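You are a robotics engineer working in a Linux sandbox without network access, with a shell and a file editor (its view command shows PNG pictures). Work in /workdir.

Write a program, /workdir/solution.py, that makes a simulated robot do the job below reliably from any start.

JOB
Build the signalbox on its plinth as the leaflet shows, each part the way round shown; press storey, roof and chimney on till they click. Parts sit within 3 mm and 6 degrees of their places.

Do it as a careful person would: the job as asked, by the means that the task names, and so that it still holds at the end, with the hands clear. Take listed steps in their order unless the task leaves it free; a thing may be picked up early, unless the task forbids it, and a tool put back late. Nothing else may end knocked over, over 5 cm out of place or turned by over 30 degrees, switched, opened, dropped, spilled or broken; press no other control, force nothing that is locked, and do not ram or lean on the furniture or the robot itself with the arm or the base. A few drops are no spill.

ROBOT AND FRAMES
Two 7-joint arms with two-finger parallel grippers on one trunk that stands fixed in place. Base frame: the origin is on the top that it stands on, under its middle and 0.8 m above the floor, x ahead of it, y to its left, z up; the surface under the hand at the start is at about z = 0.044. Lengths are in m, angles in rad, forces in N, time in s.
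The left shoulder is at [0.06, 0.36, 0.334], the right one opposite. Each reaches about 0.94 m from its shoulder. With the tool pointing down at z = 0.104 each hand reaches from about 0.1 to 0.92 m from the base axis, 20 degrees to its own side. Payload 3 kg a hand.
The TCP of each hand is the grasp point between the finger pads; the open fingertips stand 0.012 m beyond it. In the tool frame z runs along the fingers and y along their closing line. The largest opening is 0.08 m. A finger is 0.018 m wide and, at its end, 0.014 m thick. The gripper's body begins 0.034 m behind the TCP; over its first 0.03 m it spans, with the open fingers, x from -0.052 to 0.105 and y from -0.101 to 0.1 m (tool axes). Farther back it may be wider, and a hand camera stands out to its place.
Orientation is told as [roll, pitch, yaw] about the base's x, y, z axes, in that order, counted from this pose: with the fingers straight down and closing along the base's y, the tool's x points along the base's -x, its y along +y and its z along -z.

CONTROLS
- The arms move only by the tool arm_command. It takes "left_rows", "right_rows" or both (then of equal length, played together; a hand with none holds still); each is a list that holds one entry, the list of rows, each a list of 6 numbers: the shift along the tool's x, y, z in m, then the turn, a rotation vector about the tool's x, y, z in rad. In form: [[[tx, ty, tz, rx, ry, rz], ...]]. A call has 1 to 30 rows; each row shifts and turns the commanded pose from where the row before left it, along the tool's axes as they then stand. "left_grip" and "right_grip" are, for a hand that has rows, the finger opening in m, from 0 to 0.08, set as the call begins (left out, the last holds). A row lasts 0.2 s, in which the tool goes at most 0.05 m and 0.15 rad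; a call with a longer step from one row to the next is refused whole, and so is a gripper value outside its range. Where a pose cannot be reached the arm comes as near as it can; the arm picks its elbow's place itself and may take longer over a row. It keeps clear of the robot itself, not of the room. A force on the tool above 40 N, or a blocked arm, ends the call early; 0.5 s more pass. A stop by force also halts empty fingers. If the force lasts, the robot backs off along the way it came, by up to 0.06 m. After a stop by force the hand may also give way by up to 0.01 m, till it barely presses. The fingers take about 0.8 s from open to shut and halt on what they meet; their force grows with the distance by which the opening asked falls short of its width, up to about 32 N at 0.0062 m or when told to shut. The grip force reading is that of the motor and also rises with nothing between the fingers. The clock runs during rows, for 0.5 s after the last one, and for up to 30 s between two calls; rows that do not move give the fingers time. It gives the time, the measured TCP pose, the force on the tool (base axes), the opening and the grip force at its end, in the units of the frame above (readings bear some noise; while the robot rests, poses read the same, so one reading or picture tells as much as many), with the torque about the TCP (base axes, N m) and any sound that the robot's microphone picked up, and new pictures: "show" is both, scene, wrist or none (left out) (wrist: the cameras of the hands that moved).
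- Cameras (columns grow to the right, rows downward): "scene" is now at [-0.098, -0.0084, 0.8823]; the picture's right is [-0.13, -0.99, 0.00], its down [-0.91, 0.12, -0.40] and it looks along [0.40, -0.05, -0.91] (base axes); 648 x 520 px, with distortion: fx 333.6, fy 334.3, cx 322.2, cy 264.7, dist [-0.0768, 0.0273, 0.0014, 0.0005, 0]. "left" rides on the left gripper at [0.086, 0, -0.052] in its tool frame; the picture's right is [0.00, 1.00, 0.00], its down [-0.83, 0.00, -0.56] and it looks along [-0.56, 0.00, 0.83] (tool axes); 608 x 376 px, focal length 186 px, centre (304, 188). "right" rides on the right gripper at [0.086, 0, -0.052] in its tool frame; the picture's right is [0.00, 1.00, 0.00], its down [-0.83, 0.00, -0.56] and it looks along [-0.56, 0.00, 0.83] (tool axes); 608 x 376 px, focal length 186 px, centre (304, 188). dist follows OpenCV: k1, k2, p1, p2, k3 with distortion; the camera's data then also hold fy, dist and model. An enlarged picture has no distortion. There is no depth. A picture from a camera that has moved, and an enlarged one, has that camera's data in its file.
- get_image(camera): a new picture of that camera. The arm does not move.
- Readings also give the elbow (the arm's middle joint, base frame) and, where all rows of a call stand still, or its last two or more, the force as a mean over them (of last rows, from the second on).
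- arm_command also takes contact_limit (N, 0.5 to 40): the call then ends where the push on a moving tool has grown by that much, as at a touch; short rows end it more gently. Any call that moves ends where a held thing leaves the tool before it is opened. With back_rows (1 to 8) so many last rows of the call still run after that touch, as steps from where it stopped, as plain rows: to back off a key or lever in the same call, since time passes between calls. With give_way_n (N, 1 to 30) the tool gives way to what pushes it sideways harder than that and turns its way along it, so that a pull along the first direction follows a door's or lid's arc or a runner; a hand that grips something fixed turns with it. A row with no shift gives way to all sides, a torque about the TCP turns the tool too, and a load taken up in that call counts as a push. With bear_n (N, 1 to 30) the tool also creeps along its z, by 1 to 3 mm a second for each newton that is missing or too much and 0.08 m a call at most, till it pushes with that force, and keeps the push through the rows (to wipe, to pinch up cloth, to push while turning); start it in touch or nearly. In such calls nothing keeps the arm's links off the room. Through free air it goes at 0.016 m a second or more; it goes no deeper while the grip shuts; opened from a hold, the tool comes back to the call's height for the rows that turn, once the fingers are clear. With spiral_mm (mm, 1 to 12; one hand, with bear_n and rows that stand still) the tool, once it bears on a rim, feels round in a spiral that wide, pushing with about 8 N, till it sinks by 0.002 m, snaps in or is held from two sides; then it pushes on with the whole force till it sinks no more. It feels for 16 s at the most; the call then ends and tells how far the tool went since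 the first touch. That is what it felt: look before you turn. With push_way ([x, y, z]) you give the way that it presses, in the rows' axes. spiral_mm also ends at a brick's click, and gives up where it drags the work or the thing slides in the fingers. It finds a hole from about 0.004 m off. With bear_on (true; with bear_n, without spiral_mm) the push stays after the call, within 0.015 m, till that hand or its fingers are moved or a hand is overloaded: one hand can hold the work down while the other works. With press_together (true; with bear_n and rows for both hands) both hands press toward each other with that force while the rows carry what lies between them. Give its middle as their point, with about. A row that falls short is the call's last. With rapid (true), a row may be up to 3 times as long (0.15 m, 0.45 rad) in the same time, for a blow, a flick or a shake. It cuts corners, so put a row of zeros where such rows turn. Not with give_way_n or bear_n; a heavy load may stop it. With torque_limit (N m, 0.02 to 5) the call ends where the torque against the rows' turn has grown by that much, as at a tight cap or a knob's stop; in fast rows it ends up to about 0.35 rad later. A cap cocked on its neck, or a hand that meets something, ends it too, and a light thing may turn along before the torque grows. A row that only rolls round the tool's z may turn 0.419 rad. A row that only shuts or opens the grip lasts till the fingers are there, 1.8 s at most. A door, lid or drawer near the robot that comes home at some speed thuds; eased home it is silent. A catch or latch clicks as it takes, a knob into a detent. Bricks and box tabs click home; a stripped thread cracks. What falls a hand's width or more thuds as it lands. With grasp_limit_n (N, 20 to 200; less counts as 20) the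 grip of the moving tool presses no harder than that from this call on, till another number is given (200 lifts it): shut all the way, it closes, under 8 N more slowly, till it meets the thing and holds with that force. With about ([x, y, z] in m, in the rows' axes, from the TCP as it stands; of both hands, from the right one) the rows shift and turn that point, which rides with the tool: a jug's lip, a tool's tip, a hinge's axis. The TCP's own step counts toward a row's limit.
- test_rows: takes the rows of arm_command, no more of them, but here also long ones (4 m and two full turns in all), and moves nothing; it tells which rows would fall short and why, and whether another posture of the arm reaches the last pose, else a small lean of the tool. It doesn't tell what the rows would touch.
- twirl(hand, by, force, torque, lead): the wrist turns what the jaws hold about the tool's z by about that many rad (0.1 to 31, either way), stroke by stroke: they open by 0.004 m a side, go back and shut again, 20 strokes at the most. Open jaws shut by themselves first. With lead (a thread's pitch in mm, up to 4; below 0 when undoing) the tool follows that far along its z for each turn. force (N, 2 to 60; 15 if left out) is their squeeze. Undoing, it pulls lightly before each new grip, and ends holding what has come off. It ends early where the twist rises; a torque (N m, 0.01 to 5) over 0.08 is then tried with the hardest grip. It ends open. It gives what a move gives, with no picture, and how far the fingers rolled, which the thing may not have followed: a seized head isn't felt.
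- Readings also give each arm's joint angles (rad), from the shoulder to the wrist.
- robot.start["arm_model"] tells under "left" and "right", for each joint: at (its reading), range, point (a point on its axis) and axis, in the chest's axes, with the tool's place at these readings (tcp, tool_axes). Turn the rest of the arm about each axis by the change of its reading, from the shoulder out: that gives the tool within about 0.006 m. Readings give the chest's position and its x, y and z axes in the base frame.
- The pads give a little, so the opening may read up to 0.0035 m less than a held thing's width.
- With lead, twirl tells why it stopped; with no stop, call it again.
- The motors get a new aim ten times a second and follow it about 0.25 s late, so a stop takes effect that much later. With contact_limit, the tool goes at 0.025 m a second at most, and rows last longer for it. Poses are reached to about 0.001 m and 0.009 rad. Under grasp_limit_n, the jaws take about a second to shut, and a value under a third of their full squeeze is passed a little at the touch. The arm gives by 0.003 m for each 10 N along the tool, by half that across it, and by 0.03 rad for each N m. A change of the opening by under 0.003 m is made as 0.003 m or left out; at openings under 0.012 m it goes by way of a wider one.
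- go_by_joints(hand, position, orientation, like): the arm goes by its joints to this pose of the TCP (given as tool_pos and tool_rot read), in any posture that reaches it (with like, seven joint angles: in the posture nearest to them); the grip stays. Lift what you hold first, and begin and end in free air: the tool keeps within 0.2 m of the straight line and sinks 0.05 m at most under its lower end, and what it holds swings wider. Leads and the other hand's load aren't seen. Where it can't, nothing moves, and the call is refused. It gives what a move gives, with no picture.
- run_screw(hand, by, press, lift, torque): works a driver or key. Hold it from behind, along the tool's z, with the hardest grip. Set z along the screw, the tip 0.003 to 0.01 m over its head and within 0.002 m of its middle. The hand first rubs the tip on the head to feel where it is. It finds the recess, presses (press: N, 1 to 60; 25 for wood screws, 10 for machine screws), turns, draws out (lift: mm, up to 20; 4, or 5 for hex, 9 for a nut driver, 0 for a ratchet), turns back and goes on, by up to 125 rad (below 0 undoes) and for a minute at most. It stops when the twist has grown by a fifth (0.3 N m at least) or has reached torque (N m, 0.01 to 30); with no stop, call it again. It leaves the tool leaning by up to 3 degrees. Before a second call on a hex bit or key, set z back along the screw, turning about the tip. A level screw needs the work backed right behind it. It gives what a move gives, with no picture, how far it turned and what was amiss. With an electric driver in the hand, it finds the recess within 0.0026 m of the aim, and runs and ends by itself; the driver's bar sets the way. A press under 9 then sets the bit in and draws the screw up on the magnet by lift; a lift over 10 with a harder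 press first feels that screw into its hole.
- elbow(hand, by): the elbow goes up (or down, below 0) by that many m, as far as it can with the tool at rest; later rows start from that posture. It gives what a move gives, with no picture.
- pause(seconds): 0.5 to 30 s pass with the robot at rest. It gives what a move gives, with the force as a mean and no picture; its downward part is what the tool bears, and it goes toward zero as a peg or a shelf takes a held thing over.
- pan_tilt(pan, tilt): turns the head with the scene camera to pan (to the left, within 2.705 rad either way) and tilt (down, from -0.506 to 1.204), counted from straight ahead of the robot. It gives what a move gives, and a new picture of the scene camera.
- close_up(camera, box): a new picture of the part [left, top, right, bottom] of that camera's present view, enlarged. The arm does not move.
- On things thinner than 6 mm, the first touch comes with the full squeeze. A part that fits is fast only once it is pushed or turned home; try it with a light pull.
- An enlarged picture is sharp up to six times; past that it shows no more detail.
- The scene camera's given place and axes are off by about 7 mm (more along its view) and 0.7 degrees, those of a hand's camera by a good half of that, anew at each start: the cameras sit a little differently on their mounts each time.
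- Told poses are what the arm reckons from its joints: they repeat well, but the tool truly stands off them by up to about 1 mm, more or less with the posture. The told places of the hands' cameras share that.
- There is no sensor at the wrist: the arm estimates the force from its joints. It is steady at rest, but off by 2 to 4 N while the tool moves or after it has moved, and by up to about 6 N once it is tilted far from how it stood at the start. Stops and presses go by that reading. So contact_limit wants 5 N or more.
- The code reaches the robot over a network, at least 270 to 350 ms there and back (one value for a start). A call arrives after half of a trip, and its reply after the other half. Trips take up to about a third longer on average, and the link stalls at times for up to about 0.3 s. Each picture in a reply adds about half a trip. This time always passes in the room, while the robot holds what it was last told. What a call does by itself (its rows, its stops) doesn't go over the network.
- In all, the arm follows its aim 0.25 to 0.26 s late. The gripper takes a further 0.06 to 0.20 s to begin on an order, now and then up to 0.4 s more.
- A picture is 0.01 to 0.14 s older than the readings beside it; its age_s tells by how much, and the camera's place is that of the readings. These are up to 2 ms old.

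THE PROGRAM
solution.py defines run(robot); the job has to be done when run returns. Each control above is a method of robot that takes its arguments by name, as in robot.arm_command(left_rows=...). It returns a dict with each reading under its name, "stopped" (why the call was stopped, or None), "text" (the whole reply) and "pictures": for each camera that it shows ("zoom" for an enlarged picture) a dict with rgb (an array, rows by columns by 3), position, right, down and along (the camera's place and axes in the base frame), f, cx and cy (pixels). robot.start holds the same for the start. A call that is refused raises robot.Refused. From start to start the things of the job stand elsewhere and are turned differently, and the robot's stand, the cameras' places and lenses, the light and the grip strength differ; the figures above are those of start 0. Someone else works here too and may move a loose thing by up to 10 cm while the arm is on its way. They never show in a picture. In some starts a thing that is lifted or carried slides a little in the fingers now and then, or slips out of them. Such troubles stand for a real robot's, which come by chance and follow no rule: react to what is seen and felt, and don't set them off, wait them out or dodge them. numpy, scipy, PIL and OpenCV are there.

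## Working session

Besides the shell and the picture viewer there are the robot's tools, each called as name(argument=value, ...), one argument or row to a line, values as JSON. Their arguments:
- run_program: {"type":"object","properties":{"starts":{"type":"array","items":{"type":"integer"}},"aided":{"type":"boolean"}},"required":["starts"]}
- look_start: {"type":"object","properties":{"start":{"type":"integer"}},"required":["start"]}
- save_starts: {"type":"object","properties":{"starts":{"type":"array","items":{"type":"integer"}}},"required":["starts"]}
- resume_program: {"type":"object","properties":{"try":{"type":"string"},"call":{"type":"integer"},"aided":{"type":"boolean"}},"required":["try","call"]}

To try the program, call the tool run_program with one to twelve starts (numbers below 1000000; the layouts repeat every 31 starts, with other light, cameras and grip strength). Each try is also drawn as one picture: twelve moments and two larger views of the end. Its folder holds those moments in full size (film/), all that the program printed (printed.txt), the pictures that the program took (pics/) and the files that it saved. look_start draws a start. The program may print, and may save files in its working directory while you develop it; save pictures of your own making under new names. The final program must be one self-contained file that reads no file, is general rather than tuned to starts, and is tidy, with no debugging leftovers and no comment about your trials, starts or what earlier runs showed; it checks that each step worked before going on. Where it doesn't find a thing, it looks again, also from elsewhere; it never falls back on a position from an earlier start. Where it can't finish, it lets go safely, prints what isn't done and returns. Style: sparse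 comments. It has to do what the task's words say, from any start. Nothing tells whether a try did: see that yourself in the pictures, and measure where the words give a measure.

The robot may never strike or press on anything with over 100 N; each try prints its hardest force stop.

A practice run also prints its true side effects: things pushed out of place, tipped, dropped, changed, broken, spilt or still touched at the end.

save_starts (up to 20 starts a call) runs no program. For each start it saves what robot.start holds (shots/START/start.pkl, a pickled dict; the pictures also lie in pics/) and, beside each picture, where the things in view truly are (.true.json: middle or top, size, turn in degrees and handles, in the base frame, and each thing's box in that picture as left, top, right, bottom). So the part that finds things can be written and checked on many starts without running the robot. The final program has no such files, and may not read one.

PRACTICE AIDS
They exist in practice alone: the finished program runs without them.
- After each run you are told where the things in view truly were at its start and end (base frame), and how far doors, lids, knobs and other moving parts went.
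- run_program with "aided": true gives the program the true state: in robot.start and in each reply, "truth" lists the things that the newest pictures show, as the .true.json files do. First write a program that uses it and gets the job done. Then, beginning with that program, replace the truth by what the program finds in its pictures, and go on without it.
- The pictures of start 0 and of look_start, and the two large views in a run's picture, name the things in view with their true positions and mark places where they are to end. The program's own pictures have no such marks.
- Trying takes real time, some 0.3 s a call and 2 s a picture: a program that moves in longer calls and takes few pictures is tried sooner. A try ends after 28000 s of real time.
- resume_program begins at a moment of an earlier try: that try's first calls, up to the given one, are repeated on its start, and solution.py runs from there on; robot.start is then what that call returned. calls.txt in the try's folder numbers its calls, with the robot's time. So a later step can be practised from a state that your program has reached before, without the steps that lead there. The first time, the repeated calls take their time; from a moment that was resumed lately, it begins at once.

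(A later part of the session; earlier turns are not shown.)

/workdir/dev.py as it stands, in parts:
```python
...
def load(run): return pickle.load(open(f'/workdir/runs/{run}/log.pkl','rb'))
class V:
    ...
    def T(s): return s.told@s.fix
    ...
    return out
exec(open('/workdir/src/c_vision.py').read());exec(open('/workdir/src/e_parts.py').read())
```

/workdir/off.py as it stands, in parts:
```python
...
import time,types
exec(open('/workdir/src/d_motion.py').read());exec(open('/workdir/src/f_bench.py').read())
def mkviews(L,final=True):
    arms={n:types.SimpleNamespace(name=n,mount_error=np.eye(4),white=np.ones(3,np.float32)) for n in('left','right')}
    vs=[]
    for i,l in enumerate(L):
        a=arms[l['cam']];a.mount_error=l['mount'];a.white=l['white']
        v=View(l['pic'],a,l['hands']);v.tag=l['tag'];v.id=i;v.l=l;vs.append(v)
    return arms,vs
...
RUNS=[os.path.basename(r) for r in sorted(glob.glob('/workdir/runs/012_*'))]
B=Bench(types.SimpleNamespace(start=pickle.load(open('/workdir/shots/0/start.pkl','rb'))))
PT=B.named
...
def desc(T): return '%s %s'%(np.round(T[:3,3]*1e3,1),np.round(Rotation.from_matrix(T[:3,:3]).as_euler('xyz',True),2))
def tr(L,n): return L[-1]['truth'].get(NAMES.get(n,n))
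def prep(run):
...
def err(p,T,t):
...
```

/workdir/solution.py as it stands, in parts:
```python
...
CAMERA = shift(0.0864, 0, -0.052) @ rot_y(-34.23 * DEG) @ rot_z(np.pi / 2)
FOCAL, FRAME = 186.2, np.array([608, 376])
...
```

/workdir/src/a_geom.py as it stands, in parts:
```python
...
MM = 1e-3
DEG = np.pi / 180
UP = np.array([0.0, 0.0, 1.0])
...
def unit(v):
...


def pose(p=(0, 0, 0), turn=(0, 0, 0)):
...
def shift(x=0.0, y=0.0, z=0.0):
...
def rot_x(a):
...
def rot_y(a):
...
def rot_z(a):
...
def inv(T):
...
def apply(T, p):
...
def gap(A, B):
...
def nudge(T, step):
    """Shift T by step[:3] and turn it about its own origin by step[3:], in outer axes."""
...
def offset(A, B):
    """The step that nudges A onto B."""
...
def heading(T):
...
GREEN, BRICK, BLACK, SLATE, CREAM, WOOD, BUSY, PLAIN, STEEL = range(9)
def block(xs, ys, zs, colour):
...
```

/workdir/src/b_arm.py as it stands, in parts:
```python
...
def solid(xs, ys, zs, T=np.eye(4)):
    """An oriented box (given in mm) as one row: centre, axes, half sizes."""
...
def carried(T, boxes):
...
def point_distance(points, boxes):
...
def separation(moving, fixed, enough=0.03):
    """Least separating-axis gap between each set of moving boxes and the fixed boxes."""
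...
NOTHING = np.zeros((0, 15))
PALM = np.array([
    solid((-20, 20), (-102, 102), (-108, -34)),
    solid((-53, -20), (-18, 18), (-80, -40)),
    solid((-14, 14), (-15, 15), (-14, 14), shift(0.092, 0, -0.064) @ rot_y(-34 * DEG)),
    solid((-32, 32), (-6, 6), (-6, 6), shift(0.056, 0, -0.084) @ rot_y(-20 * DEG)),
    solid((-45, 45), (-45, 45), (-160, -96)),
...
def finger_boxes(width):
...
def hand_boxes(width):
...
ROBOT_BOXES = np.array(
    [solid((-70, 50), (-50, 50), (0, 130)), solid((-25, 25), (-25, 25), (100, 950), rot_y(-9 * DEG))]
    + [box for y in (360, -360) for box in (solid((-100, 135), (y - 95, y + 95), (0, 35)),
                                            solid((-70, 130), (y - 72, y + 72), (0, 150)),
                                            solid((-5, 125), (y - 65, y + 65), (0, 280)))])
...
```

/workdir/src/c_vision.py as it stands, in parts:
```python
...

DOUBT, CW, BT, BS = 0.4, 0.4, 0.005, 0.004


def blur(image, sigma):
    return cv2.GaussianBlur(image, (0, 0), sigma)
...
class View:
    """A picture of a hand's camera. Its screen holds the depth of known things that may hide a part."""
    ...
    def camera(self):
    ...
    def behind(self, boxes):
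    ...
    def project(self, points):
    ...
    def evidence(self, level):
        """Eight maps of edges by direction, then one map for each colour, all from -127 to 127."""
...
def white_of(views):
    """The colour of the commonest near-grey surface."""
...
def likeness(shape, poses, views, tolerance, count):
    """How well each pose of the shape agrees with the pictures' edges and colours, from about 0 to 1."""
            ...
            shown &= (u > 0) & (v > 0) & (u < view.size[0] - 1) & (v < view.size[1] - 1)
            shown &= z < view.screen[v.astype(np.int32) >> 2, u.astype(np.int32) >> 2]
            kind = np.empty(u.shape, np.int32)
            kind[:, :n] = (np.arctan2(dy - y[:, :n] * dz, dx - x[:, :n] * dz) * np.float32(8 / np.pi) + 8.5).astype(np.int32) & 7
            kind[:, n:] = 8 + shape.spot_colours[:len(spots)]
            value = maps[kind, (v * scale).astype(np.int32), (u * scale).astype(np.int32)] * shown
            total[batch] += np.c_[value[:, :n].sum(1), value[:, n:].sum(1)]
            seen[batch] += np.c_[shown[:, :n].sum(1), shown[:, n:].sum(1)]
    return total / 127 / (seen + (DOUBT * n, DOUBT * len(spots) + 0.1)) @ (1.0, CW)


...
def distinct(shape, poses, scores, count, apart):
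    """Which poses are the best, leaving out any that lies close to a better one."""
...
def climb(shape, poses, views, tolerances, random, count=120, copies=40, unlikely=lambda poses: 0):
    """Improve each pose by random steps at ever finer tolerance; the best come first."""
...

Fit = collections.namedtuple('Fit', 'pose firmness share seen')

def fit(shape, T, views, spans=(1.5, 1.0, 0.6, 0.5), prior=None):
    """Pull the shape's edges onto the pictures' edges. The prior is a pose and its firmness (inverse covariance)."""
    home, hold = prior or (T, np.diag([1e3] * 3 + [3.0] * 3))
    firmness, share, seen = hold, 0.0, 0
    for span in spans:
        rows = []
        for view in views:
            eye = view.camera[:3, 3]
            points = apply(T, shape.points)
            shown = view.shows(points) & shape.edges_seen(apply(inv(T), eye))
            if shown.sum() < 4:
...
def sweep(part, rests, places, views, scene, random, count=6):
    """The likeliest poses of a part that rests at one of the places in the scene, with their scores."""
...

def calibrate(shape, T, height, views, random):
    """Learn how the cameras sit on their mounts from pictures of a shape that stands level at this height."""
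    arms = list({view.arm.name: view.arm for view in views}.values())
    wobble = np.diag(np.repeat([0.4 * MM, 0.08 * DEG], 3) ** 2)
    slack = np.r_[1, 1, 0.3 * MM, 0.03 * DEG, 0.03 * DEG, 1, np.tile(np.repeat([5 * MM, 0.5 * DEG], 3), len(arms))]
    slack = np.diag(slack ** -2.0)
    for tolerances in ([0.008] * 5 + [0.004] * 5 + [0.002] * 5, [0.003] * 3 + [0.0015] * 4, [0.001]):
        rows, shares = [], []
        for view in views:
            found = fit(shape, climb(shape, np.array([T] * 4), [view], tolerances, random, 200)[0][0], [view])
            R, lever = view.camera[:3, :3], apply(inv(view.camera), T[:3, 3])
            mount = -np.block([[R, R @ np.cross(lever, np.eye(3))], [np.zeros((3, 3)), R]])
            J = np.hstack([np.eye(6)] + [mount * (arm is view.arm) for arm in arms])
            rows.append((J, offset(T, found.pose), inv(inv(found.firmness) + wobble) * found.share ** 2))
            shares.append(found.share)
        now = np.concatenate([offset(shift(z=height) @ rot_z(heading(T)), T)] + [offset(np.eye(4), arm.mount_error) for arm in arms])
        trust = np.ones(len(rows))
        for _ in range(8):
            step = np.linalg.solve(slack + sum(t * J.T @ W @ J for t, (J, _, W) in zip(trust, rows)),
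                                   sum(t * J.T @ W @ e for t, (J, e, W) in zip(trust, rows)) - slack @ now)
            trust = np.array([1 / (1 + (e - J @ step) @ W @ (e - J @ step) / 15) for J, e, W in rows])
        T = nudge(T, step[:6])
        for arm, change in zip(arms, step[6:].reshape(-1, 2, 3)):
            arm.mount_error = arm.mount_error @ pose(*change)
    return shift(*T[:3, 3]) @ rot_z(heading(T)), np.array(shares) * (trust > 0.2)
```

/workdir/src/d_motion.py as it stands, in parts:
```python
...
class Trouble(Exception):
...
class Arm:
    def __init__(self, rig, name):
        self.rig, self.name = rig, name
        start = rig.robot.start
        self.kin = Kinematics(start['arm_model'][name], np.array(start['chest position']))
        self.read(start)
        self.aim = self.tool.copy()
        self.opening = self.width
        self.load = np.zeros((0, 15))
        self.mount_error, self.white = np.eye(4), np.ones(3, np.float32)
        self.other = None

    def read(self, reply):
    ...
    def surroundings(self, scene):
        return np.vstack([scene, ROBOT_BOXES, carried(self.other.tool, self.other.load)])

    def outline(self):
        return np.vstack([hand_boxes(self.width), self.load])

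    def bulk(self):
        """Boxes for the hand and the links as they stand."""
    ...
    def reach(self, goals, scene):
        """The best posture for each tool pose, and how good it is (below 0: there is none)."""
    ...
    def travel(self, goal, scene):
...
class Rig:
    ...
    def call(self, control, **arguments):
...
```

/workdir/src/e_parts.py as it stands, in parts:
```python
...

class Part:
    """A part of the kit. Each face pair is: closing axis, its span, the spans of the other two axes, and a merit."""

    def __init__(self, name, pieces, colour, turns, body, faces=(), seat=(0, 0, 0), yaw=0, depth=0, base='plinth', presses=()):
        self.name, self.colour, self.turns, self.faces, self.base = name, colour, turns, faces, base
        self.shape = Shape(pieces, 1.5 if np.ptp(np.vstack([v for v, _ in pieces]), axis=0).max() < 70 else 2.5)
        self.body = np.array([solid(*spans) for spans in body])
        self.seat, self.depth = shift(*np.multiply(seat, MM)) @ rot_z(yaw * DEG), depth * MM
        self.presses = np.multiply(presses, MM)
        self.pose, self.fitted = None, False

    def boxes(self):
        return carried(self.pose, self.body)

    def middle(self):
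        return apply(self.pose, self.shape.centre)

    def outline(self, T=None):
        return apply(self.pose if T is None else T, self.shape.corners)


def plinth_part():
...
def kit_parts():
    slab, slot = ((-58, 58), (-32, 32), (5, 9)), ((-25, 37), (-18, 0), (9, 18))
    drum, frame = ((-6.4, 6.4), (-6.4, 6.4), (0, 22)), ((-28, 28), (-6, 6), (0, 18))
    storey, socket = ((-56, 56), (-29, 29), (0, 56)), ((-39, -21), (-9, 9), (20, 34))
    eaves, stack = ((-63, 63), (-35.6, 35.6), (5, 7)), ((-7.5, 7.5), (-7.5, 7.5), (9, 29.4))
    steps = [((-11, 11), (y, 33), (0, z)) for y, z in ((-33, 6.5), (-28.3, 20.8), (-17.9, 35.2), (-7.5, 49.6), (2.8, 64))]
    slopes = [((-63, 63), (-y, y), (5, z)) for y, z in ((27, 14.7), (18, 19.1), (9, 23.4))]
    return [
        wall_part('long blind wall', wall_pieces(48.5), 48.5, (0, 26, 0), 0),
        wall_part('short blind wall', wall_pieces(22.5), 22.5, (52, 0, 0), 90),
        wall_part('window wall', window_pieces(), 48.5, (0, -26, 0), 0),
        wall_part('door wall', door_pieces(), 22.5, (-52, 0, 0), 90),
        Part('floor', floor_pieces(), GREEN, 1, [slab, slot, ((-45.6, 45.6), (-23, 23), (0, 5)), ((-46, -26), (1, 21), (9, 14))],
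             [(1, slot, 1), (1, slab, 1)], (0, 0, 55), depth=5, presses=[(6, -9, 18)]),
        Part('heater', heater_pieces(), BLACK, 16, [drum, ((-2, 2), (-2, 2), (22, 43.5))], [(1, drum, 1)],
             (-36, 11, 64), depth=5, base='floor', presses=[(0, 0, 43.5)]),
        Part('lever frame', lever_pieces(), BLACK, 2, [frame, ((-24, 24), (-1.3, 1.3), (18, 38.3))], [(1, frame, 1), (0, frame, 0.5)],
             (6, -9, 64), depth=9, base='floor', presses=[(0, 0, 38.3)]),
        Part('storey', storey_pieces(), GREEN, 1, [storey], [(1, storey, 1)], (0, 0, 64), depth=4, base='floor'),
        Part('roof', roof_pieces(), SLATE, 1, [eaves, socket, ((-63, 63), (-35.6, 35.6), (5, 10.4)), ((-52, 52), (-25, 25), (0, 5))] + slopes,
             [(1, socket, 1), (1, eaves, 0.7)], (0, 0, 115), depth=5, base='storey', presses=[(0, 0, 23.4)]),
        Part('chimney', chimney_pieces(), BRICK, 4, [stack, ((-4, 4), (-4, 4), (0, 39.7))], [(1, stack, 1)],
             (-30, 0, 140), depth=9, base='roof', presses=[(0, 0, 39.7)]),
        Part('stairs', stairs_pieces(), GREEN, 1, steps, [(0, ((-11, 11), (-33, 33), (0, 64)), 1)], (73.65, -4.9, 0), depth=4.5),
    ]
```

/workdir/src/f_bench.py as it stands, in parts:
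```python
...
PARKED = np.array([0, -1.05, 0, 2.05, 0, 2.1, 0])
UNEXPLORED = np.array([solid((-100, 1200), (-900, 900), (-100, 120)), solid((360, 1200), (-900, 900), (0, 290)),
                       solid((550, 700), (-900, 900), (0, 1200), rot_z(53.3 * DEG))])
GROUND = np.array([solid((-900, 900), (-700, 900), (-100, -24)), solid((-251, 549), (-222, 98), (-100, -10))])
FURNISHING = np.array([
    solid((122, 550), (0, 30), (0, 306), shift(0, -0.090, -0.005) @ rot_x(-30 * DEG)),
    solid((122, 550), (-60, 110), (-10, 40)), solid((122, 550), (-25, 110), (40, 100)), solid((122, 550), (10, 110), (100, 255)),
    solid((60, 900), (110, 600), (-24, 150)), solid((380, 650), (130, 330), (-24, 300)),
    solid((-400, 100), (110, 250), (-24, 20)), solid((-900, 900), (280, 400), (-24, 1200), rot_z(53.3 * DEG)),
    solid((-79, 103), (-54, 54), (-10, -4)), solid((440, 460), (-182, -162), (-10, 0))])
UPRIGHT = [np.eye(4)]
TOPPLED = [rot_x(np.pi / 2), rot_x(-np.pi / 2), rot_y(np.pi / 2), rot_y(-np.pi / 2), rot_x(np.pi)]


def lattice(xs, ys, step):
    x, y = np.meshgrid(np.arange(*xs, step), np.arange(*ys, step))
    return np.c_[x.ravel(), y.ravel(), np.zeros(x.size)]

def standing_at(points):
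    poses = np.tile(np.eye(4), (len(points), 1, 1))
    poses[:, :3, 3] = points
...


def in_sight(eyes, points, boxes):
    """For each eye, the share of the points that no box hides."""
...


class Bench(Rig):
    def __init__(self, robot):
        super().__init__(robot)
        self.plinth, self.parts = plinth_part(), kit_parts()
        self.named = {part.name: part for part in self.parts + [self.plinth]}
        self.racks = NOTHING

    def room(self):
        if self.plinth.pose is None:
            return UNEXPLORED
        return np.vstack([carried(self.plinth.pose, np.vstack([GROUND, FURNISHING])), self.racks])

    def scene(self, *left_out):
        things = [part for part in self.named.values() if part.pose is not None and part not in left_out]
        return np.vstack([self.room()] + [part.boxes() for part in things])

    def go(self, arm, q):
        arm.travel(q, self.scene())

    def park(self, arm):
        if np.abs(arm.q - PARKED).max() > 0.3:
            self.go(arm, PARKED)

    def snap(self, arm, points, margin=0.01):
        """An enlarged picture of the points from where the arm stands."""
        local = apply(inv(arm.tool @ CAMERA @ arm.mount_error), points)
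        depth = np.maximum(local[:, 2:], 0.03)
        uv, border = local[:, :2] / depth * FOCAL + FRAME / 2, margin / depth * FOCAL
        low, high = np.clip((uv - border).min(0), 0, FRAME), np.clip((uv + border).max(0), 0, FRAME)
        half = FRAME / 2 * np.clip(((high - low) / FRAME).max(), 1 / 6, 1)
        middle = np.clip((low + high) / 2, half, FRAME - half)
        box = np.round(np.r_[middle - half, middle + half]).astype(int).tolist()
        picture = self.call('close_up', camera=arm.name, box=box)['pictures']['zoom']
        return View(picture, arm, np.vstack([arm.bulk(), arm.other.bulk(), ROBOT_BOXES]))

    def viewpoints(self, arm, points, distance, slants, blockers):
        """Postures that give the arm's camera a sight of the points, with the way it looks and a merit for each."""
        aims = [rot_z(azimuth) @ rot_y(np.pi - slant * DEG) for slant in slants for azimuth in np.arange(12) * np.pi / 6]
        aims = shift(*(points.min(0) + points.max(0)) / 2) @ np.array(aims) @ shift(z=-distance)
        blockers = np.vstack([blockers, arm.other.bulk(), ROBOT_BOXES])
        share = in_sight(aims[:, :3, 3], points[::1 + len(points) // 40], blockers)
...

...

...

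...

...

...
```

```bash
cd /workdir && python3 - <<'E'
s=open('src/c_vision.py').read()
s=s[:s.index('def calibrate(')]
s=s.replace('''

DOUBT, CW, BT, BS = 0.4, 0.4, 0.005, 0.004
''','')
s=s.replace("BT, BS)","0.005, 0.004)").replace("(DOUBT * n, DOUBT * len(spots) + 0.1)) @ (1.0, CW)","(0.4 * n, 0.4 * len(spots) + 0.1)) @ (1.0, 0.4)")
s=s.replace("home, hold = prior or (T, np.diag([1e3] * 3 + [3.0] * 3))","home, hold = prior or (T, within(30, 30))")
s=s.replace('''Fit = collections.namedtuple(''','''def within(millimetres, degrees):
    """The firmness (inverse covariance) of a pose that is known that well."""
    return np.diag(np.r_[np.ones(3) * millimetres * MM, np.ones(3) * degrees * DEG] ** -2.0)


Fit = collections.namedtuple(''')
s=s.replace("The prior is a pose and its firmness (inverse covariance).","The prior is a pose and its firmness.")
s+='''class Sighting:
    """A part's pose as each of several pictures shows it alone."""

    def __init__(self, part, T, views, tolerances, random):
        self.pose, self.home, self.hold, self.rows = T, T, within(100, 100), []
        wobble = inv(within(0.4, 0.08))
        if part.turns > 4:
            wobble[3:, 3:] += np.outer(T[:3, 2], T[:3, 2])
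        shares, scores = [], []
        for view in views:
            found = fit(part.shape, climb(part.shape, np.array([T] * 3), [view], tolerances, random, 200, 30)[0][0], [view])
            seen = min(part.copies(found.pose), key=lambda copy: gap(copy, T)[1])
            self.rows.append((view, inv(view.camera) @ seen, inv(inv(found.firmness) + wobble) * found.share ** 2))
            shares.append(found.share)
            scores.append(likeness(part.shape, seen[None], [view], 0.8 * MM, 400)[0])
        self.shares, self.scores = np.array(shares), np.array(scores)
        self.trust = np.ones(len(views))

    def merit(self):
        return (self.scores + 0.5 * self.shares).mean()


def reconcile(sightings, arms):
    """Find how the cameras sit on their mounts, and the sighted poses, so that all pictures agree."""
    slots = np.eye(6 * (len(arms) + len(sightings))).reshape(len(arms) + len(sightings), 6, -1)
    for leeway in (3000, 300, 60, 20, 20, 20):
        rows = [(J, -offset(np.eye(4), arm.mount_error), within(5, 0.5)) for arm, J in zip(arms, slots)]
        for sighting, J in zip(sightings, slots[len(arms):]):
            rows.append((J, offset(sighting.pose, sighting.home), sighting.hold))
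            for k, (view, local, W) in enumerate(sighting.rows):
                R, error = view.camera[:3, :3], offset(sighting.pose, view.camera @ local)
                mount = np.block([[R, R @ np.cross(local[:3, 3], np.eye(3))], [np.zeros((3, 3)), R]])
                sighting.trust[k] = 1 / (1 + error @ W @ error / leeway)
                rows.append((J - mount @ slots[arms.index(view.arm)], error, sighting.trust[k] * W))
        steps = np.linalg.solve(sum(J.T @ W @ J for J, _, W in rows), sum(J.T @ W @ e for J, e, W in rows)).reshape(-1, 6)
        for arm, step in zip(arms, steps):
            arm.mount_error = arm.mount_error @ pose(step[:3], step[3:])
        for sighting, step in zip(sightings, steps[len(arms):]):
            sighting.pose = nudge(sighting.pose, step)
'''
open('src/c_vision.py','w').write(s)
s=open('src/e_parts.py').read()
s=s.replace('''    def middle(self):''','''    def copies(self, T):
        """The poses in which the part looks the same as at T."""
        return T @ np.array([rot_z(k * 2 * np.pi / self.turns) for k in range(self.turns)])

    def middle(self):''')
open('src/e_parts.py','w').write(s)
s=open('off.py').read()
s=s.replace("types.SimpleNamespace(name=n,mount_error","FakeArm(name=n,mount_error").replace("def mkviews","class FakeArm:\n    def __init__(s,**k): s.__dict__.update(k)\ndef mkviews")
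open('off.py','w').write(s)
E
tail -12 dev.py | cut -c1-200
cat > t.py <<'E'
from off import *
TP=pickle.load(open('tp.pkl','rb'));cal={}
for run in RUNS[int(sys.argv[1])::2]:
    L,vs=prep(run);arms=list({v.arm.name:v.arm for v in vs}.values())
    for a in arms: a.mount_error=np.eye(4)
    K=B.plinth.pose;pv=[v.behind(NOTHING) for v in vs if v.tag=='plinth'][3:];print(run,[v.arm.name[0] for v in pv])
    for tol in ([0.008] * 5 + [0.004] * 5 + [0.002] * 5, [0.003] * 3 + [0.0015] * 4):
        S=Sighting(B.plinth,K,pv,tol,rng);S.home=shift(K[0,3],K[1,3],0.024)@rot_z(heading(K));S.hold=within((1e3,1e3,.3),(.03,.03,100));reconcile([S],arms);K=S.pose
    print('  plinth',desc(K),S.shares,S.trust,[desc(a.mount_error) for a in arms])
    SS=[S]
    for name in ['window wall','door wall','floor','heater','lever frame','storey','roof','chimney','stairs']:
        p=PT[name]
        for q in B.parts: q.pose=None if q is p else TP[run,q.name]
        cv=[v.behind(B.scene()[2:]) for v in vs if v.tag==name]
        s=Sighting(p,TP[run,name],cv,[.003]*4+[.0015]*4,rng);SS.append(s);reconcile(SS,arms)
        print('  %-12s'%name,cv[0].arm.name[0],np.round((apply(s.pose,p.shape.centre)-tr(L,name)['centre'])*1e3,1),np.round(err(p,s.pose,tr(L,name))[1:],1),s.shares,s.trust)
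    print('  plinth',desc(S.pose),S.trust,[desc(a.mount_error) for a in arms])
E
(python3 t.py 0 > o0.txt 2>&1 & python3 t.py 1 > o1.txt 2>&1; wait); head -24 o0.txt; grep -A11 start70 o1.txt; grep -h plinth o0.txt o1.txt | cut -c1-60
```

```text
        c=min(int((yr[1]-y)/res),len(im)-1);cv2.line(im,(0,c),(8,c),(0,255,255));cv2.putText(im,str(y),(10,c+4),0,0.35,(0,255,255));im[c,::6]=(0,255,255)
    return im
exec(open('/workdir/src/b_arm.py').read())
def truth(S):
    import json,glob
    out={}
    for f in sorted(glob.glob(f'/workdir/shots/{S}/pics/*.true.json')):
        d=json.load(open(f))
        for t in (d['things'] if isinstance(d,dict) else d):
            if 'size' in t: out[t['name']]=t
    return out
exec(open('/workdir/src/c_vision.py').read());exec(open('/workdir/src/e_parts.py').read())
012_start62 ['l', 'l', 'l', 'l', 'r', 'r', 'r', 'r']
  plinth [428.6  79.8  24.1] [  0.03  -0.04 -89.81] [0.871 0.873 0.883 0.859 0.905 0.915 0.906 0.834] [0.954 0.901 0.92  0.845 0.852 0.688 0.598 0.446] ['[ 4.6  2.6 -0.2] [-0.18  0.15 -0.59]', '[0.7 2.1 5. ] [-0.37  0.16 -0.09]']
  window wall  l [-1.1 -0.3 -0.7] [0.  1.7] [0.932 0.856] [0.646 0.561]
  door wall    l [-1.7  0.9 -0.8] [-0.3  1.1] [0.864 0.738] [0.945 0.036]
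  floor        l [-0.8 -0.3 -0.6] [-0.   0.3] [0.859 0.901] [0.983 0.984]
  heater       r [0.2 0.1 2.4] [-1.5  0.1] [0.879 0.871] [0.582 0.672]
  lever frame  l [-0.6 -0.3 -0.4] [-0.2  0.2] [0.87  0.712] [0.903 0.787]
  storey       l [-0.6  0.2 -0.2] [-0.2  0.1] [0.756 0.822] [0.909 0.932]
  roof         r [1.3 0.  1.8] [0.7 0.5] [0.891 0.753] [0.684 0.584]
  chimney      r [-1.5  0.8  0.7] [ 1.  -0.1] [0.899 0.924] [0.551 0.642]
  stairs       r [0.5 0.7 0.8] [-0.2  0.4] [0.928 0.9  ] [0.54  0.772]
  plinth [428.8  80.   24.3] [  0.03  -0.04 -89.72] [0.833 0.849 0.839 0.783 0.865 0.56  0.492 0.478] ['[ 4.4  2.4 -0.4] [-0.18  0.23 -0.63]', '[0.9 2.8 4.9] [-0.47  0.25 -0.16]']
012_start65 ['l', 'l', 'l', 'l', 'r', 'r', 'r', 'r']
  plinth [429.6  80.4  24.1] [  0.01   0.02 -90.  ] [0.89  0.908 0.931 0.9   0.921 0.907 0.906 0.844] [0.839 0.886 0.964 0.841 0.974 0.901 0.937 0.889] ['[ 2.5  0.5 -3.3] [ 0.06  0.46 -0.39]', '[-4.4  0.6 -4.2] [-0.09  0.17  0.07]']
  window wall  l [ 0.6  0.6 -0.2] [-0.1  1.5] [0.959 0.862] [0.824 0.508]
  door wall    l [1.4 0.5 1.2] [-0.   0.2] [0.737 0.786] [0.008 0.994]
  floor        l [1.  0.2 0.1] [0.3 0.4] [0.915 0.896] [0.981 0.98 ]
  heater       r [0.2 0.5 0.3] [1.1 0.1] [0.881 0.864] [0.982 0.991]
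  lever frame  l [ 0.8  0.4 -0.2] [0.6 0.1] [0.922 0.931] [0.874 0.891]
  storey       l [ 0.6  0.1 -0.3] [ 0.3 -0.3] [0.872 0.918] [0.96  0.964]
  roof         r [-0.   0.   0.6] [-0.2  0.2] [0.881 0.961] [0.88  0.922]
  chimney      r [0.5 0.1 0. ] [10.5  0. ] [0.903 0.941] [0.969 0.952]
  stairs       r [ 0.1 -0.4  0.4] [-0.3  0.1] [0.921 0.789] [0.754 0.39 ]
  plinth [429.5  80.5  24.1] [  0.01   0.02 -89.92] [0.887 0.856 0.961 0.791 0.948 0.904 0.913 0.899] ['[ 2.2  0.7 -3.3] [ 0.1   0.54 -0.44]', '[-4.7  0.6 -4.4] [-0.07  0.22 -0.01]']
012_start70 ['l', 'l', 'l', 'l', 'r', 'r', 'r', 'r']
  plinth [428.2  29.6  23.9] [ -0.02  -0.   -89.97] [0.847 0.906 0.877 0.9   0.887 0.913 0.911 0.913] [0.95  0.706 0.627 0.98  0.871 0.847 0.812 0.814] ['[-1.4  2.2  0.6] [-0.67  0.29  0.17]', '[-1.5 -1.4 -5.7] [0.38 0.09 0.14]']
  window wall  l [ 1.2 -0.1 -0.2] [0.  1.2] [0.846 0.907] [0.062 0.159]
  door wall    l [-0.2  1.2 -0.8] [-0.5  1.3] [0.805 0.902] [0.019 0.471]
  floor        l [ 1.2 -0.2 -0. ] [0.2 0.3] [0.878 0.895] [0.917 0.925]
  heater       r [0.  0.6 1. ] [1.4 0.3] [0.879 0.883] [0.747 0.758]
  lever frame  r [ 0.1  1.  -0.1] [0.2 0.2] [0.944 0.854] [0.946 0.884]
  storey       r [-1.1  0.5 -0.1] [0.4 0.2] [0.814 0.88 ] [0.936 0.953]
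  roof         r [-0.8 -0.1 -0. ] [-0.   0.4] [0.881 0.937] [0.966 0.968]
  chimney      r [0.8 0.8 0.2] [-0.1 -0. ] [0.924 0.912] [0.961 0.956]
  stairs       r [-2.2 -0.6 -0.8] [113.6  -0.8] [0.901 0.826] [0.733 0.859]
  plinth [428.1  29.6  23.8] [ -0.02  -0.   -89.95] [0.844 0.591 0.703 0.934 0.752 0.924 0.74  0.814] ['[-1.4  2.6  0.8] [-0.62  0.26  0.12]', '[-1.9 -1.3 -5.9] [0.39 0.05 0.11]']
  plinth [428.6  79.8  24.1] [  0.03  -0.04 -89.81] [0.871 0
  plinth [428.8  80.   24.3] [  0.03  -0.04 -89.72] [0.833 0
  plinth [429.6  80.4  24.1] [  0.01   0.02 -90.  ] [0.89  0
  plinth [429.5  80.5  24.1] [  0.01   0.02 -89.92] [0.887 0
  plinth [429.1 129.1  24. ] [ -0.01  -0.02 -89.97] [0.932 0
  plinth [429.1 129.2  24.1] [ -0.01  -0.02 -90.04] [0.966 0
  plinth [429.   80.5  24. ] [  0.02   0.   -90.01] [0.906 0
  plinth [429.   80.5  24.1] [  0.02   0.01 -89.99] [0.926 0
  plinth [429.3  80.5  24.1] [  0.01   0.   -89.9 ] [0.892 0
  plinth [429.4  80.5  24.3] [  0.01   0.01 -90.05] [0.744 0
  plinth [429.1  80.2  23.8] [  0.     0.   -89.91] [0.929 0
  plinth [429.   80.3  23.9] [  0.     0.01 -89.95] [0.871 0
  plinth [428.2  29.6  23.9] [ -0.02  -0.   -89.97] [0.847 0
  plinth [428.1  29.6  23.8] [ -0.02  -0.   -89.95] [0.844 0
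  plinth [429.2  80.5  24. ] [  0.01   0.02 -89.94] [0.895 0
  plinth [429.1  80.6  24.1] [  0.02   0.02 -89.9 ] [0.934 0
```

```bash
cd /workdir && python3 - <<'E'
s=open('src/f_bench.py').read()
s=s[:s.index('class Bench(Rig):')]
s=s.replace("UPRIGHT = [np.eye(4)]","""PATCHES = {'left': [(0.42, 0.25), (0.23, 0.25), (0.24, -0.02)], 'right': [(0.24, -0.1), (0.22, -0.33)]}
PLAINEST_LAST = ['window wall', 'door wall', 'long blind wall', 'short blind wall', 'roof', 'storey', 'floor',
                 'stairs', 'chimney', 'heater', 'lever frame']
UPRIGHT = [np.eye(4)]""")
s=s.replace('''def standing_at(points):''','''def disc(middle, radius, step):
    points = lattice((-radius, radius), (-radius, radius), step)
    return points[np.linalg.norm(points, axis=1) < radius] + (middle[0], middle[1], 0)


def standing_at(points):''')
s+='''class Bench(Rig):
    def __init__(self, robot):
        super().__init__(robot)
        self.plinth, self.parts = plinth_part(), kit_parts()
        self.named = {part.name: part for part in self.parts + [self.plinth]}
        self.racks, self.sightings = NOTHING, []

    def ground(self):
        return carried(self.plinth.pose, GROUND)

    def things(self, *left_out):
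        """Boxes for all that stands on the ground."""
        if self.plinth.pose is None:
            return NOTHING
        known = [part.boxes() for part in self.named.values() if part.pose is not None and part not in left_out]
        return np.vstack([carried(self.plinth.pose, FURNISHING), self.racks] + known)

    def scene(self, *left_out):
        return UNEXPLORED if self.plinth.pose is None else np.vstack([self.ground(), self.things(*left_out)])

    def go(self, arm, q):
        arm.travel(q, self.scene(arm.holds))

    def park(self, arm):
        if np.abs(arm.q - PARKED).max() > 0.3:
            self.go(arm, PARKED)

    def snap(self, arm, points, margin=0.01):
        """An enlarged picture of the points from where the arm stands."""
        local = apply(inv(arm.tool @ CAMERA @ arm.mount_error), points)
        depth = np.maximum(local[:, 2:], 0.03)
        uv, border = local[:, :2] / depth * FOCAL + FRAME / 2, margin / depth * FOCAL
        low, high = np.clip((uv - border).min(0), 0, FRAME), np.clip((uv + border).max(0), 0, FRAME)
        half = FRAME / 2 * np.clip(((high - low) / FRAME).max(), 1 / 6, 1)
        middle = np.clip((low + high) / 2, half, FRAME - half)
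        box = np.round(np.r_[middle - half, middle + half]).astype(int).tolist()
        picture = self.call('close_up', camera=arm.name, box=box)['pictures']['zoom']
        return View(picture, arm, np.vstack([arm.bulk(), arm.other.bulk(), ROBOT_BOXES]))

    def viewpoints(self, arm, points, distances, slants, blockers):
        """Postures that give the arm's camera a sight of the points, with the camera's axes and a merit for each."""
        aims = [rot_z(azimuth) @ rot_y(np.pi - slant * DEG) @ shift(z=-distance)
                for distance in np.atleast_1d(distances) for slant in slants for azimuth in np.arange(12) * np.pi / 6]
        aims = shift(*(points.min(0) + points.max(0)) / 2) @ np.array(aims)
        blockers = np.vstack([blockers, arm.other.bulk(), ROBOT_BOXES])
        share = in_sight(aims[:, :3, 3], points[::1 + len(points) // 40], blockers)
        share /= max(share.max(), 0.01)
        good = share >= 0.6
        holds = np.array([rot_z(roll * DEG) @ rot_x(-0.25) @ inv(CAMERA) for roll in (90, 30, 150, -90)])
        goals, share = (aims[good, None] @ holds).reshape(-1, 4, 4), np.repeat(share[good], len(holds))
        scene = self.scene(arm.holds)
        free = separation(carried(goals, arm.outline()), arm.surroundings(scene)) > 0.025
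        q, merit = arm.reach(goals[free], scene)
        merit = np.minimum(merit, 0.7) * share[free] ** 2
        return q[merit > 0.05], (goals[free] @ CAMERA @ rot_x(0.25))[merit > 0.05], merit[merit > 0.05]

    def look(self, arm, points, distances, slants, count, blockers, unlike=(), margin=0.01):
        """Pictures of the points from ways that differ among themselves and from those of the given views."""
        q, cameras, merit = self.viewpoints(arm, points, distances, slants, blockers)
        views = []
        for _ in range(count + 4):
            if len(views) == count or not (merit > 0).any():
                break
            apart = np.ones(len(q))
            for view in list(unlike) + views:
                aside = np.linalg.norm(np.cross(cameras[:, :3, 2], unit(points.mean(0) - view.camera[:3, 3])), axis=1)
                apart = np.minimum(apart, aside + 0.15 * np.linalg.norm(cameras[:, :3, 0] - view.camera[:3, 0], axis=1))
            k = np.argmax(merit * (0.05 + apart) / (1 + 0.05 * np.abs(q - arm.q).sum(1)))
            merit[k] = 0
            try:
                self.go(arm, q[k])
            except NoWay:
                continue
            views.append(self.snap(arm, points, margin))
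        return views

    def look_at(self, points, *how, **more):
        """The same, with the nearer arm if it can."""
        for arm in self.arms if points[:, 1].mean() > -0.04 else self.arms[::-1]:
            if arm.holds is None:
                self.park(arm.other)
                views = self.look(arm, points, *how, **more)
                if views:
                    return views
        return []

    def places(self, points, scene):
        """Poses at the points on which a loose part can rest: level, or sloping over the board's edge."""
        table, board = self.ground()
        low, high = table[2] + table[14], board[2] + board[14]
        points = np.c_[points[:, :2], np.full(len(points), high)]
        edge = board[None] + np.r_[np.zeros(14), 1]
        out = point_distance(points, edge)[:, 0]
        level = standing_at(points - np.outer(out > 0, UP) * (high - low))
        near = np.abs(out - 0.01) < 0.035
        fall = np.hstack([point_distance(points[near] + MM * axis, edge) - out[near, None] for axis in np.eye(3)[:2]])
        sloping = standing_at(points[near] - np.outer(np.clip(0.25 * out[near], -0.004, 0.012), UP))
        sloping[:, :3, :3] = Rotation.from_rotvec(0.25 * np.cross(UP, unit(np.c_[fall, 0 * out[near]]))).as_matrix()
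        places = np.vstack([level, sloping])
        return places[point_distance(places[:, :3, 3] + (0, 0, 0.016), np.vstack([scene, ROBOT_BOXES])).min(1) > 0]

    def find_plinth(self):
        self.park(self.right)
        area, views = lattice((0.25, 0.56), (-0.1, 0.26), 0.007) + (0, 0, 0.014), []
        for _ in range(3):
            views += self.look(self.left, area, 0.45, (15, 30), 3, NOTHING, views)
            self.left.white = white_of(views)
            for guess in sweep(self.plinth, UPRIGHT, standing_at(area), views, NOTHING, self.random, 3)[0]:
                if self.calibrate(self.look(self.left, self.plinth.outline(guess), 0.36, (20, 35, 50), 4, NOTHING), guess):
                    return
        raise Trouble('the plinth is not to be seen')

    def calibrate(self, views, T):
        """Learn from pictures of the plinth where it stands and how the cameras sit."""
        for tolerances in ([0.008] * 5 + [0.004] * 5 + [0.002] * 5, [0.003] * 3 + [0.0015] * 4):
            seen = Sighting(self.plinth, T, views, tolerances, self.random)
            seen.home, seen.hold = shift(*T[:2, 3], 0.024) @ rot_z(heading(T)), within((1e3, 1e3, 0.3), (0.03, 0.03, 100))
            reconcile([seen], self.arms)
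            T = seen.pose
        self.note('calibrate', T, seen.shares, seen.trust)
        if len(views) < 3 or np.median(seen.shares * (seen.trust > 0.2)) < 0.65:
            return False
        self.plinth.pose, self.plinth_views, self.sightings = shift(*T[:3, 3]) @ rot_z(heading(T)), views, [seen]
        return True

    def scan(self, arm, middle, radius=0.19):
        points = self.places(disc(middle, radius, 0.03), self.scene(*self.parts))[:, :3, 3] + (0, 0, 0.02)
        return self.look(arm, points, 0.42, (5, 20, 32), 2, self.things(*self.parts)) if len(points) else []

    def scan_all(self):
        views = []
        for arm in self.arms:
            self.park(arm.other)
            views += [view for middle in PATCHES[arm.name] for view in self.scan(arm, middle)]
        return views

    def guesses(self, part, rests, points, views, count=6):
        scene, things = self.scene(part), self.things(part)
        return sweep(part, rests, self.places(points, scene), [view.behind(things) for view in views], scene, self.random, count)

    def survey(self):
        self.find_plinth()
        views = self.scan_all()
        self.right.white = white_of([view for view in views if view.arm is self.right] or views)
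        closer = self.look(self.right, self.plinth.outline(), 0.27, (20, 35, 50), 4, self.things(self.plinth))
        self.calibrate(self.plinth_views + [view.behind(self.things(self.plinth)) for view in closer], self.plinth.pose)
        for part in map(self.named.get, PLAINEST_LAST):
            poses, scores = self.guesses(part, UPRIGHT + part.topples, WORKSPACE, views)
            part.pose = poses[0]
            self.note('survey', part, scores[:3])
        walls = [part for part in self.parts if 'wall' in part.name]
        self.racks = np.array([solid(np.multiply((-1, 1), wall.body[0, 12] / MM), (side * 2.5, side * 8), (0, 15), wall.pose)
                               for wall in walls for side in (1, -1)])

    def examine(self, part, guess):
        """Look closely where the part may lie, and tell whether it is there."""
        part.pose, things, views = guess, self.things(part), []
        for count in (2, 1):
            views += self.look_at(part.outline(guess), 0.25, (20, 35, 50), count, things, views, margin=0.025)
            if not views:
                break
            shown = [view.behind(things) for view in views]
            half_turned = guess @ shift(*part.shape.centre) @ rot_z(np.pi) @ shift(*-part.shape.centre)
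            found = self.guesses(part, UPRIGHT + TOPPLED, disc(part.middle(), 0.022, 0.005), views, 4)[0]
            poses, scores = climb(part.shape, np.vstack([[guess, half_turned], found]), shown, [0.003] * 3 + [0.0015] * 3, self.random, 300)
            seen = max((Sighting(part, T, shown, [0.002] * 3 + [0.001] * 3, self.random)
                        for T in poses[distinct(part.shape, poses, scores, 4, 0.002)]), key=Sighting.merit)
            self.note('examine', part.name, seen.merit(), seen.shares, seen.scores)
            if seen.merit() > 0.6 and len(views) > 1:
                self.sightings.append(seen)
                reconcile(self.sightings, self.arms)
                part.pose = seen.pose
                self.note('found', part, seen.trust)
                return True
            if seen.merit() < 0.5:
                break
        part.pose = None
        return False

    def locate(self, part):
        last = None if part.pose is None else part.middle()
        if last is not None and self.examine(part, part.pose):
            return
        for attempt in range(3):
            if attempt == 0 and last is not None:
                points = disc(last, 0.16, 0.007)
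                views = self.look_at(self.places(points, self.scene(*self.parts))[:, :3, 3], 0.38, (5, 20, 32), 3, self.things(*self.parts))
            else:
                points, views = WORKSPACE, self.scan_all()
            poses, scores = self.guesses(part, UPRIGHT + TOPPLED, points, views)
            middles = poses[:, :3, :3] @ part.shape.centre + poses[:, :3, 3]
            fresh = [k for k in range(len(poses)) if (np.linalg.norm(middles[:k] - middles[k], axis=1) > 0.02).all()]
            self.note('search', part.name, middles[fresh], scores[fresh])
            if any(self.examine(part, poses[k]) for k in fresh[:1 + attempt]):
                return
        raise Trouble('the %s is not to be found' % part.name)

    def check_door(self, storey):
        """The storey's ends differ only in the door: look at one, and turn the pose round if need be."""
        patch = np.array([(57, y, z) for y in (7, 12, 18) for z in (5, 10, 16)]) * MM
        both, votes = np.vstack([patch, patch * (1, -1, 1)]), 0
        ends = {1: storey.pose, -1: storey.pose @ rot_z(np.pi)}
        for side in sorted(ends, key=lambda side: -apply(ends[side], patch[0])[2]) * 2:
            points = apply(ends[side], both)
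            for view in self.look_at(points + 0.01 * ends[side][:3, 0], 0.25, (35, 50), 1, self.things(), margin=0.03):
                eye = view.camera[:3, 3]
                if in_sight(eye[None], points, self.things())[0] > 0.7 and unit(eye - points[0]) @ ends[side][:3, 0] > 0.2:
                    u, v = np.clip(view.project(points)[0], 0, view.size - 1).astype(int).T
                    door, boards = np.median(view.evidence(0)[8 + GREEN][v, u].reshape(2, -1), axis=1) / 127
                    votes += side * np.clip(3 * (door - boards - 0.5), -1, 1)
                    self.note('door', side, door, boards)
            if abs(votes) > 0.8:
                break
        storey.pose = ends[1 if votes >= 0 else -1]

    def note(self, *words):
        pass
'''
s=s.replace('''def in_sight(''','''WORKSPACE = lattice((0.08, 0.53), (-0.52, 0.46), 0.007)


def in_sight(''')
s=s.replace("TOPPLED = [rot_x(np.pi / 2), rot_x(-np.pi / 2), rot_y(np.pi / 2), rot_y(-np.pi / 2), rot_x(np.pi)]\n","").replace("UPRIGHT = [np.eye(4)]\n","")
s=s.replace("self.racks, self.sightings = NOTHING, []","self.racks, self.sightings, self.plinth_views = NOTHING, [], []")
open('src/f_bench.py','w').write(s)

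s=open('src/e_parts.py').read()
s=s.replace('''class Part:
''','''UPRIGHT = [np.eye(4)]
TOPPLED = [rot_x(np.pi / 2), rot_x(-np.pi / 2), rot_y(np.pi / 2), rot_y(-np.pi / 2), rot_x(np.pi)]


class Part:
''')
s=s.replace("base='plinth', presses=()):","base='plinth', presses=(),\n                 topples=()):")
s=s.replace("self.presses = np.multiply(presses, MM)","self.presses, self.topples = np.multiply(presses, MM), list(topples)")
s=s.replace("presses=[(0, 0, 38.3)])","presses=[(0, 0, 38.3)], topples=TOPPLED[:1])").replace("presses=[(0, 0, 39.7)])","presses=[(0, 0, 39.7)], topples=TOPPLED[:1])").replace("depth=4.5),","depth=4.5, topples=TOPPLED[2:4]),")
s=s.replace("drum, frame = ((-6.4, 6.4), (-6.4, 6.4), (0, 22))","drum, frame = ((-6.4, 6.4), (-6.4, 6.4), (0, 22))")
s=s.replace("[(1, drum, 1)]","[(1, ((-1, 1),) + drum[1:], 1)]")
open('src/e_parts.py','w').write(s)

s=open('src/d_motion.py').read()
s=s.replace("        self.load = np.zeros((0, 15))\n","        self.holds, self.hold = None, None\n")
s=s.replace("carried(self.other.tool, self.other.load)])","carried(self.other.tool, self.other.load())])")
s=s.replace('''    def outline(self):
        return np.vstack([hand_boxes(self.width), self.load])''','''    def load(self):
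        return NOTHING if self.holds is None else carried(self.hold, self.holds.body)

    def outline(self):
        return np.vstack([hand_boxes(self.width), self.load()])''')
open('src/d_motion.py','w').write(s)
E
cat > src/g_grasp.py <<'E'


# ---------------------------------------------------------------- grasps

Grasps = collections.namedtuple('Grasps', 'tool width merit family')


def pad_patches(flat):
    """Places of a finger pad on a face whose points are given in the tool's x and z: TCP, the points touched, depth."""
    low, high = flat[:, 0].min(), flat[:, 0].max()
    middle, spread = (low + high) / 2, (high - low) / 2
    for x in middle + np.linspace(-1, 1, 7 if spread > 0.012 else 3) * max(spread - 0.005, 0.003):
        band = flat[np.abs(flat[:, 0] - x) < 0.009]
        for depth in np.array([2.5, 4, 5.5, 7, 9, 11.5, 14, 18, 24, 32]) * MM:
            tip = band[:, 1].min() + depth
            patch = band[np.abs(band[:, 1] - tip + 0.01) < 0.01]
            if len(patch) > 5:
                yield np.array([x, tip - 0.012]), patch, depth


def grasps_of(part):
    """Tool poses in the part's frame. Those of one family differ only in place."""
    found, family = [], itertools.count()
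    for axis, spans, merit in part.faces:
        spans = np.array(spans) * MM
        ticks = [[span.mean()] if k == axis else np.arange(span[0] + MM / 2, span[1], MM) for k, span in enumerate(spans)]
        face = np.stack(np.meshgrid(*ticks), -1).reshape(-1, 3)
        face = face[point_distance(face, part.body).min(1) < 0]
        width, upright = np.ptp(spans[axis]), pose()
        upright[:3, :3] = np.roll(np.eye(3), axis - 1, axis=0)
        for angle in np.arange(24) * np.pi / 12:
            turn, kin = upright @ rot_y(angle), (next(family), next(family))
            local = face @ turn[:3, :3]
            for tcp, patch, depth in pad_patches(local[:, ::2]):
                centre = patch.mean(0)
                lever = np.linalg.norm(centre - (part.shape.centre @ turn[:3, :3])[::2])
                value = (merit * min(1, np.sqrt(patch.var(0).sum()) / 0.006) * min(1, depth / 0.009) ** 0.5
                         / (1 + (lever / 0.05) ** 2) / (1 + ((centre[0] - tcp[0]) / 0.008) ** 2))
                tool = turn @ shift(tcp[0], local[0, 1], tcp[1])
                found += [(tool, width, value, kin[0]), (tool @ np.diag([-1, -1, 1, 1]), width, value, kin[1])]
    grasps = Grasps(*map(np.array, zip(*found)))
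    free = (hand_room(grasps.tool, grasps.width + 0.001, part.body, False) > 0) & (hand_room(grasps.tool, None, part.body) > 0.004)
    return Grasps(*(field[free] for field in grasps))


def hand_room(tools, openings, boxes, palm=True):
    """The gap between the boxes and the hand at each tool pose; without openings, the fingers are left out."""
    room = np.full(len(tools), 0.012)
    if not len(tools):
        return room
    middle = tools[:, :3, 3].mean(0)
    boxes = boxes[point_distance(middle[None], boxes)[0] < 0.2 + np.linalg.norm(tools[:, :3, 3] - middle, axis=1).max()]
    for opening in [None] if openings is None else np.unique(openings):
        hand = np.vstack([PALM if palm else NOTHING, NOTHING if opening is None else finger_boxes(opening)])
        which = np.flatnonzero(openings == opening) if opening is not None else np.arange(len(tools))
        for batch in np.array_split(which, 1 + len(which) // 500):
            room[batch] = separation(carried(tools[batch], hand), boxes, 0.012)
    return room
E
mv src/f_bench.py src/f_bench.py.tmp; mv src/f_bench.py.tmp src/f_bench.py
cat > t.py <<'E'
from off import *
exec(open('src/g_grasp.py').read())
TP=pickle.load(open('tp.pkl','rb'))
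L,vs=prep(RUNS[0]);K=B.plinth.pose
st=PT['stairs']
st.faces=st.faces+[(1,((-11,11),(-27.7+5.19*k-0.6,33),(6.5+7.2*k,13.6+7.2*k)),1) for k in (0,2,4,6,7)]
for p in B.parts:
    t0=time.time();G=grasps_of(p);t1=time.time()
    tools=K@p.seat@G.tool;ok=tools[:,2,2]<0.2
    room=np.full(len(tools),-1.);room[ok]=hand_room(tools[ok],np.maximum(G.width[ok]+.006,.013),B.scene())
    good=np.flatnonzero(room>0.0008)
    print(p.name,len(G.tool),ok.sum(),len(good),len(set(G.family[good])),'%.1f %.1f'%(t1-t0,time.time()-t1),'best room',room.max())
    for a in B.arms:
        g=good[np.argsort(-G.merit[good])[:150]]
        if len(g):
            q,m=a.reach(tools[g],B.scene());v=m*G.merit[g]*np.minimum(room[g]/.003,1)/(1+(np.arccos(-tools[g,2,2])/.7)**2);k=v.argmax()
            print('    ',a.name,'%.2f grasp %.2f reach %.2f room %.1f w %.0f'%(v[k],G.merit[g[k]],m[k],room[g[k]]*1e3,G.width[g[k]]*1e3),'tcp',np.round(G.tool[g[k]][:3,3]*1e3),'z',G.tool[g[k]][:3,2],'x',G.tool[g[k]][:3,0])
    p.pose=K@p.seat
E
sed -i 's/^B=Bench(\(.*\))$/B=Bench(\1)\nfor a in B.arms: a.q=PARKED;a.tool=a.kin.forward(PARKED)[0]/' off.py; python3 t.py
```

```text
long blind wall 8084 5550 383 15 0.3 0.3 best room 0.012
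     left 0.93 grasp 0.98 reach 0.95 room 9.0 w 4 tcp [ 0.  0. 40.] z [ 0.  0. -1.] x [-1.  0. -0.]
     right 0.64 grasp 0.83 reach 0.87 room 9.8 w 4 tcp [-20.   0.  42.] z [ 0.259  0.    -0.966] x [0.966 0.    0.259]
short blind wall 8456 5800 0 0 0.2 0.3 best room 0.0006378406783227424
window wall 8084 5550 389 16 0.3 0.3 best room 0.012
     left 0.93 grasp 0.98 reach 0.95 room 12.0 w 4 tcp [ 0.  0. 40.] z [ 0.  0. -1.] x [-1.  0. -0.]
     right 0.73 grasp 0.90 reach 0.81 room 12.0 w 4 tcp [-14.   0.  40.] z [ 0.  0. -1.] x [1. 0. 0.]
door wall 8456 5800 317 17 0.3 0.3 best room 0.010999999999999994
     left 0.93 grasp 0.98 reach 0.95 room 9.5 w 4 tcp [ 0.  0. 40.] z [ 0.  0. -1.] x [-1.  0. -0.]
     right 0.85 grasp 0.98 reach 0.87 room 9.5 w 4 tcp [ 0.  0. 40.] z [ 0.  0. -1.] x [-1.  0. -0.]
floor 2772 1706 870 31 0.2 0.1 best room 0.010689760714377166
     left 0.84 grasp 0.88 reach 0.95 room 7.0 w 64 tcp [0. 0. 3.] z [ 0.  0. -1.] x [-1.  0. -0.]
     right 0.68 grasp 0.81 reach 0.95 room 7.0 w 64 tcp [-19.   0.  14.] z [ 0.259  0.    -0.966] x [0.966 0.    0.259]
heater 1280 652 207 17 0.0 0.0 best room 0.011953904533530494
     left 0.48 grasp 0.50 reach 0.95 room 5.0 w 13 tcp [-3.  0. 22.] z [ 0.  0. -1.] x [-1.  0. -0.]
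     right 0.46 grasp 0.55 reach 0.95 room 3.3 w 13 tcp [ 0.  0. 22.] z [ 0.259  0.    -0.966] x [0.966 0.    0.259]
lever frame 4224 2076 216 20 0.2 0.1 best room 0.006315970937165717
     left 0.67 grasp 0.71 reach 0.95 room 3.0 w 12 tcp [ 0.  0. 24.] z [ 0.  0. -1.] x [-1.  0. -0.]
     right 0.48 grasp 0.60 reach 0.92 room 3.2 w 12 tcp [-5.  0. 26.] z [ 0.259  0.    -0.966] x [0.966 0.    0.259]
storey 2832 1556 789 19 0.1 0.1 best room 0.012
     left 0.94 grasp 0.99 reach 0.95 room 12.0 w 58 tcp [ 0.  0. 36.] z [ 0.  0. -1.] x [-1.  0. -0.]
     right 0.81 grasp 0.97 reach 0.95 room 12.0 w 58 tcp [-3.  0. 38.] z [ 0.259  0.    -0.966] x [0.966 0.    0.259]
roof 2156 1164 751 37 0.3 0.1 best room 0.012
     left 0.65 grasp 0.71 reach 0.92 room 12.0 w 18 tcp [-30.   0.  34.] z [ 0.  0. -1.] x [-1.  0. -0.]
     right 0.68 grasp 0.71 reach 0.95 room 12.0 w 18 tcp [-30.   0.  32.] z [ 0.  0. -1.] x [1. 0. 0.]
chimney 1422 762 512 20 0.0 0.0 best room 0.012
     left 0.93 grasp 0.98 reach 0.95 room 5.5 w 15 tcp [-0.  0. 27.] z [ 0.  0. -1.] x [-1.  0. -0.]
     right 0.94 grasp 0.98 reach 0.95 room 5.5 w 15 tcp [-0.  0. 27.] z [ 0.  0. -1.] x [1. 0. 0.]
stairs 3662 2219 0 0 0.5 0.3 best room -0.0043499999999999745
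```

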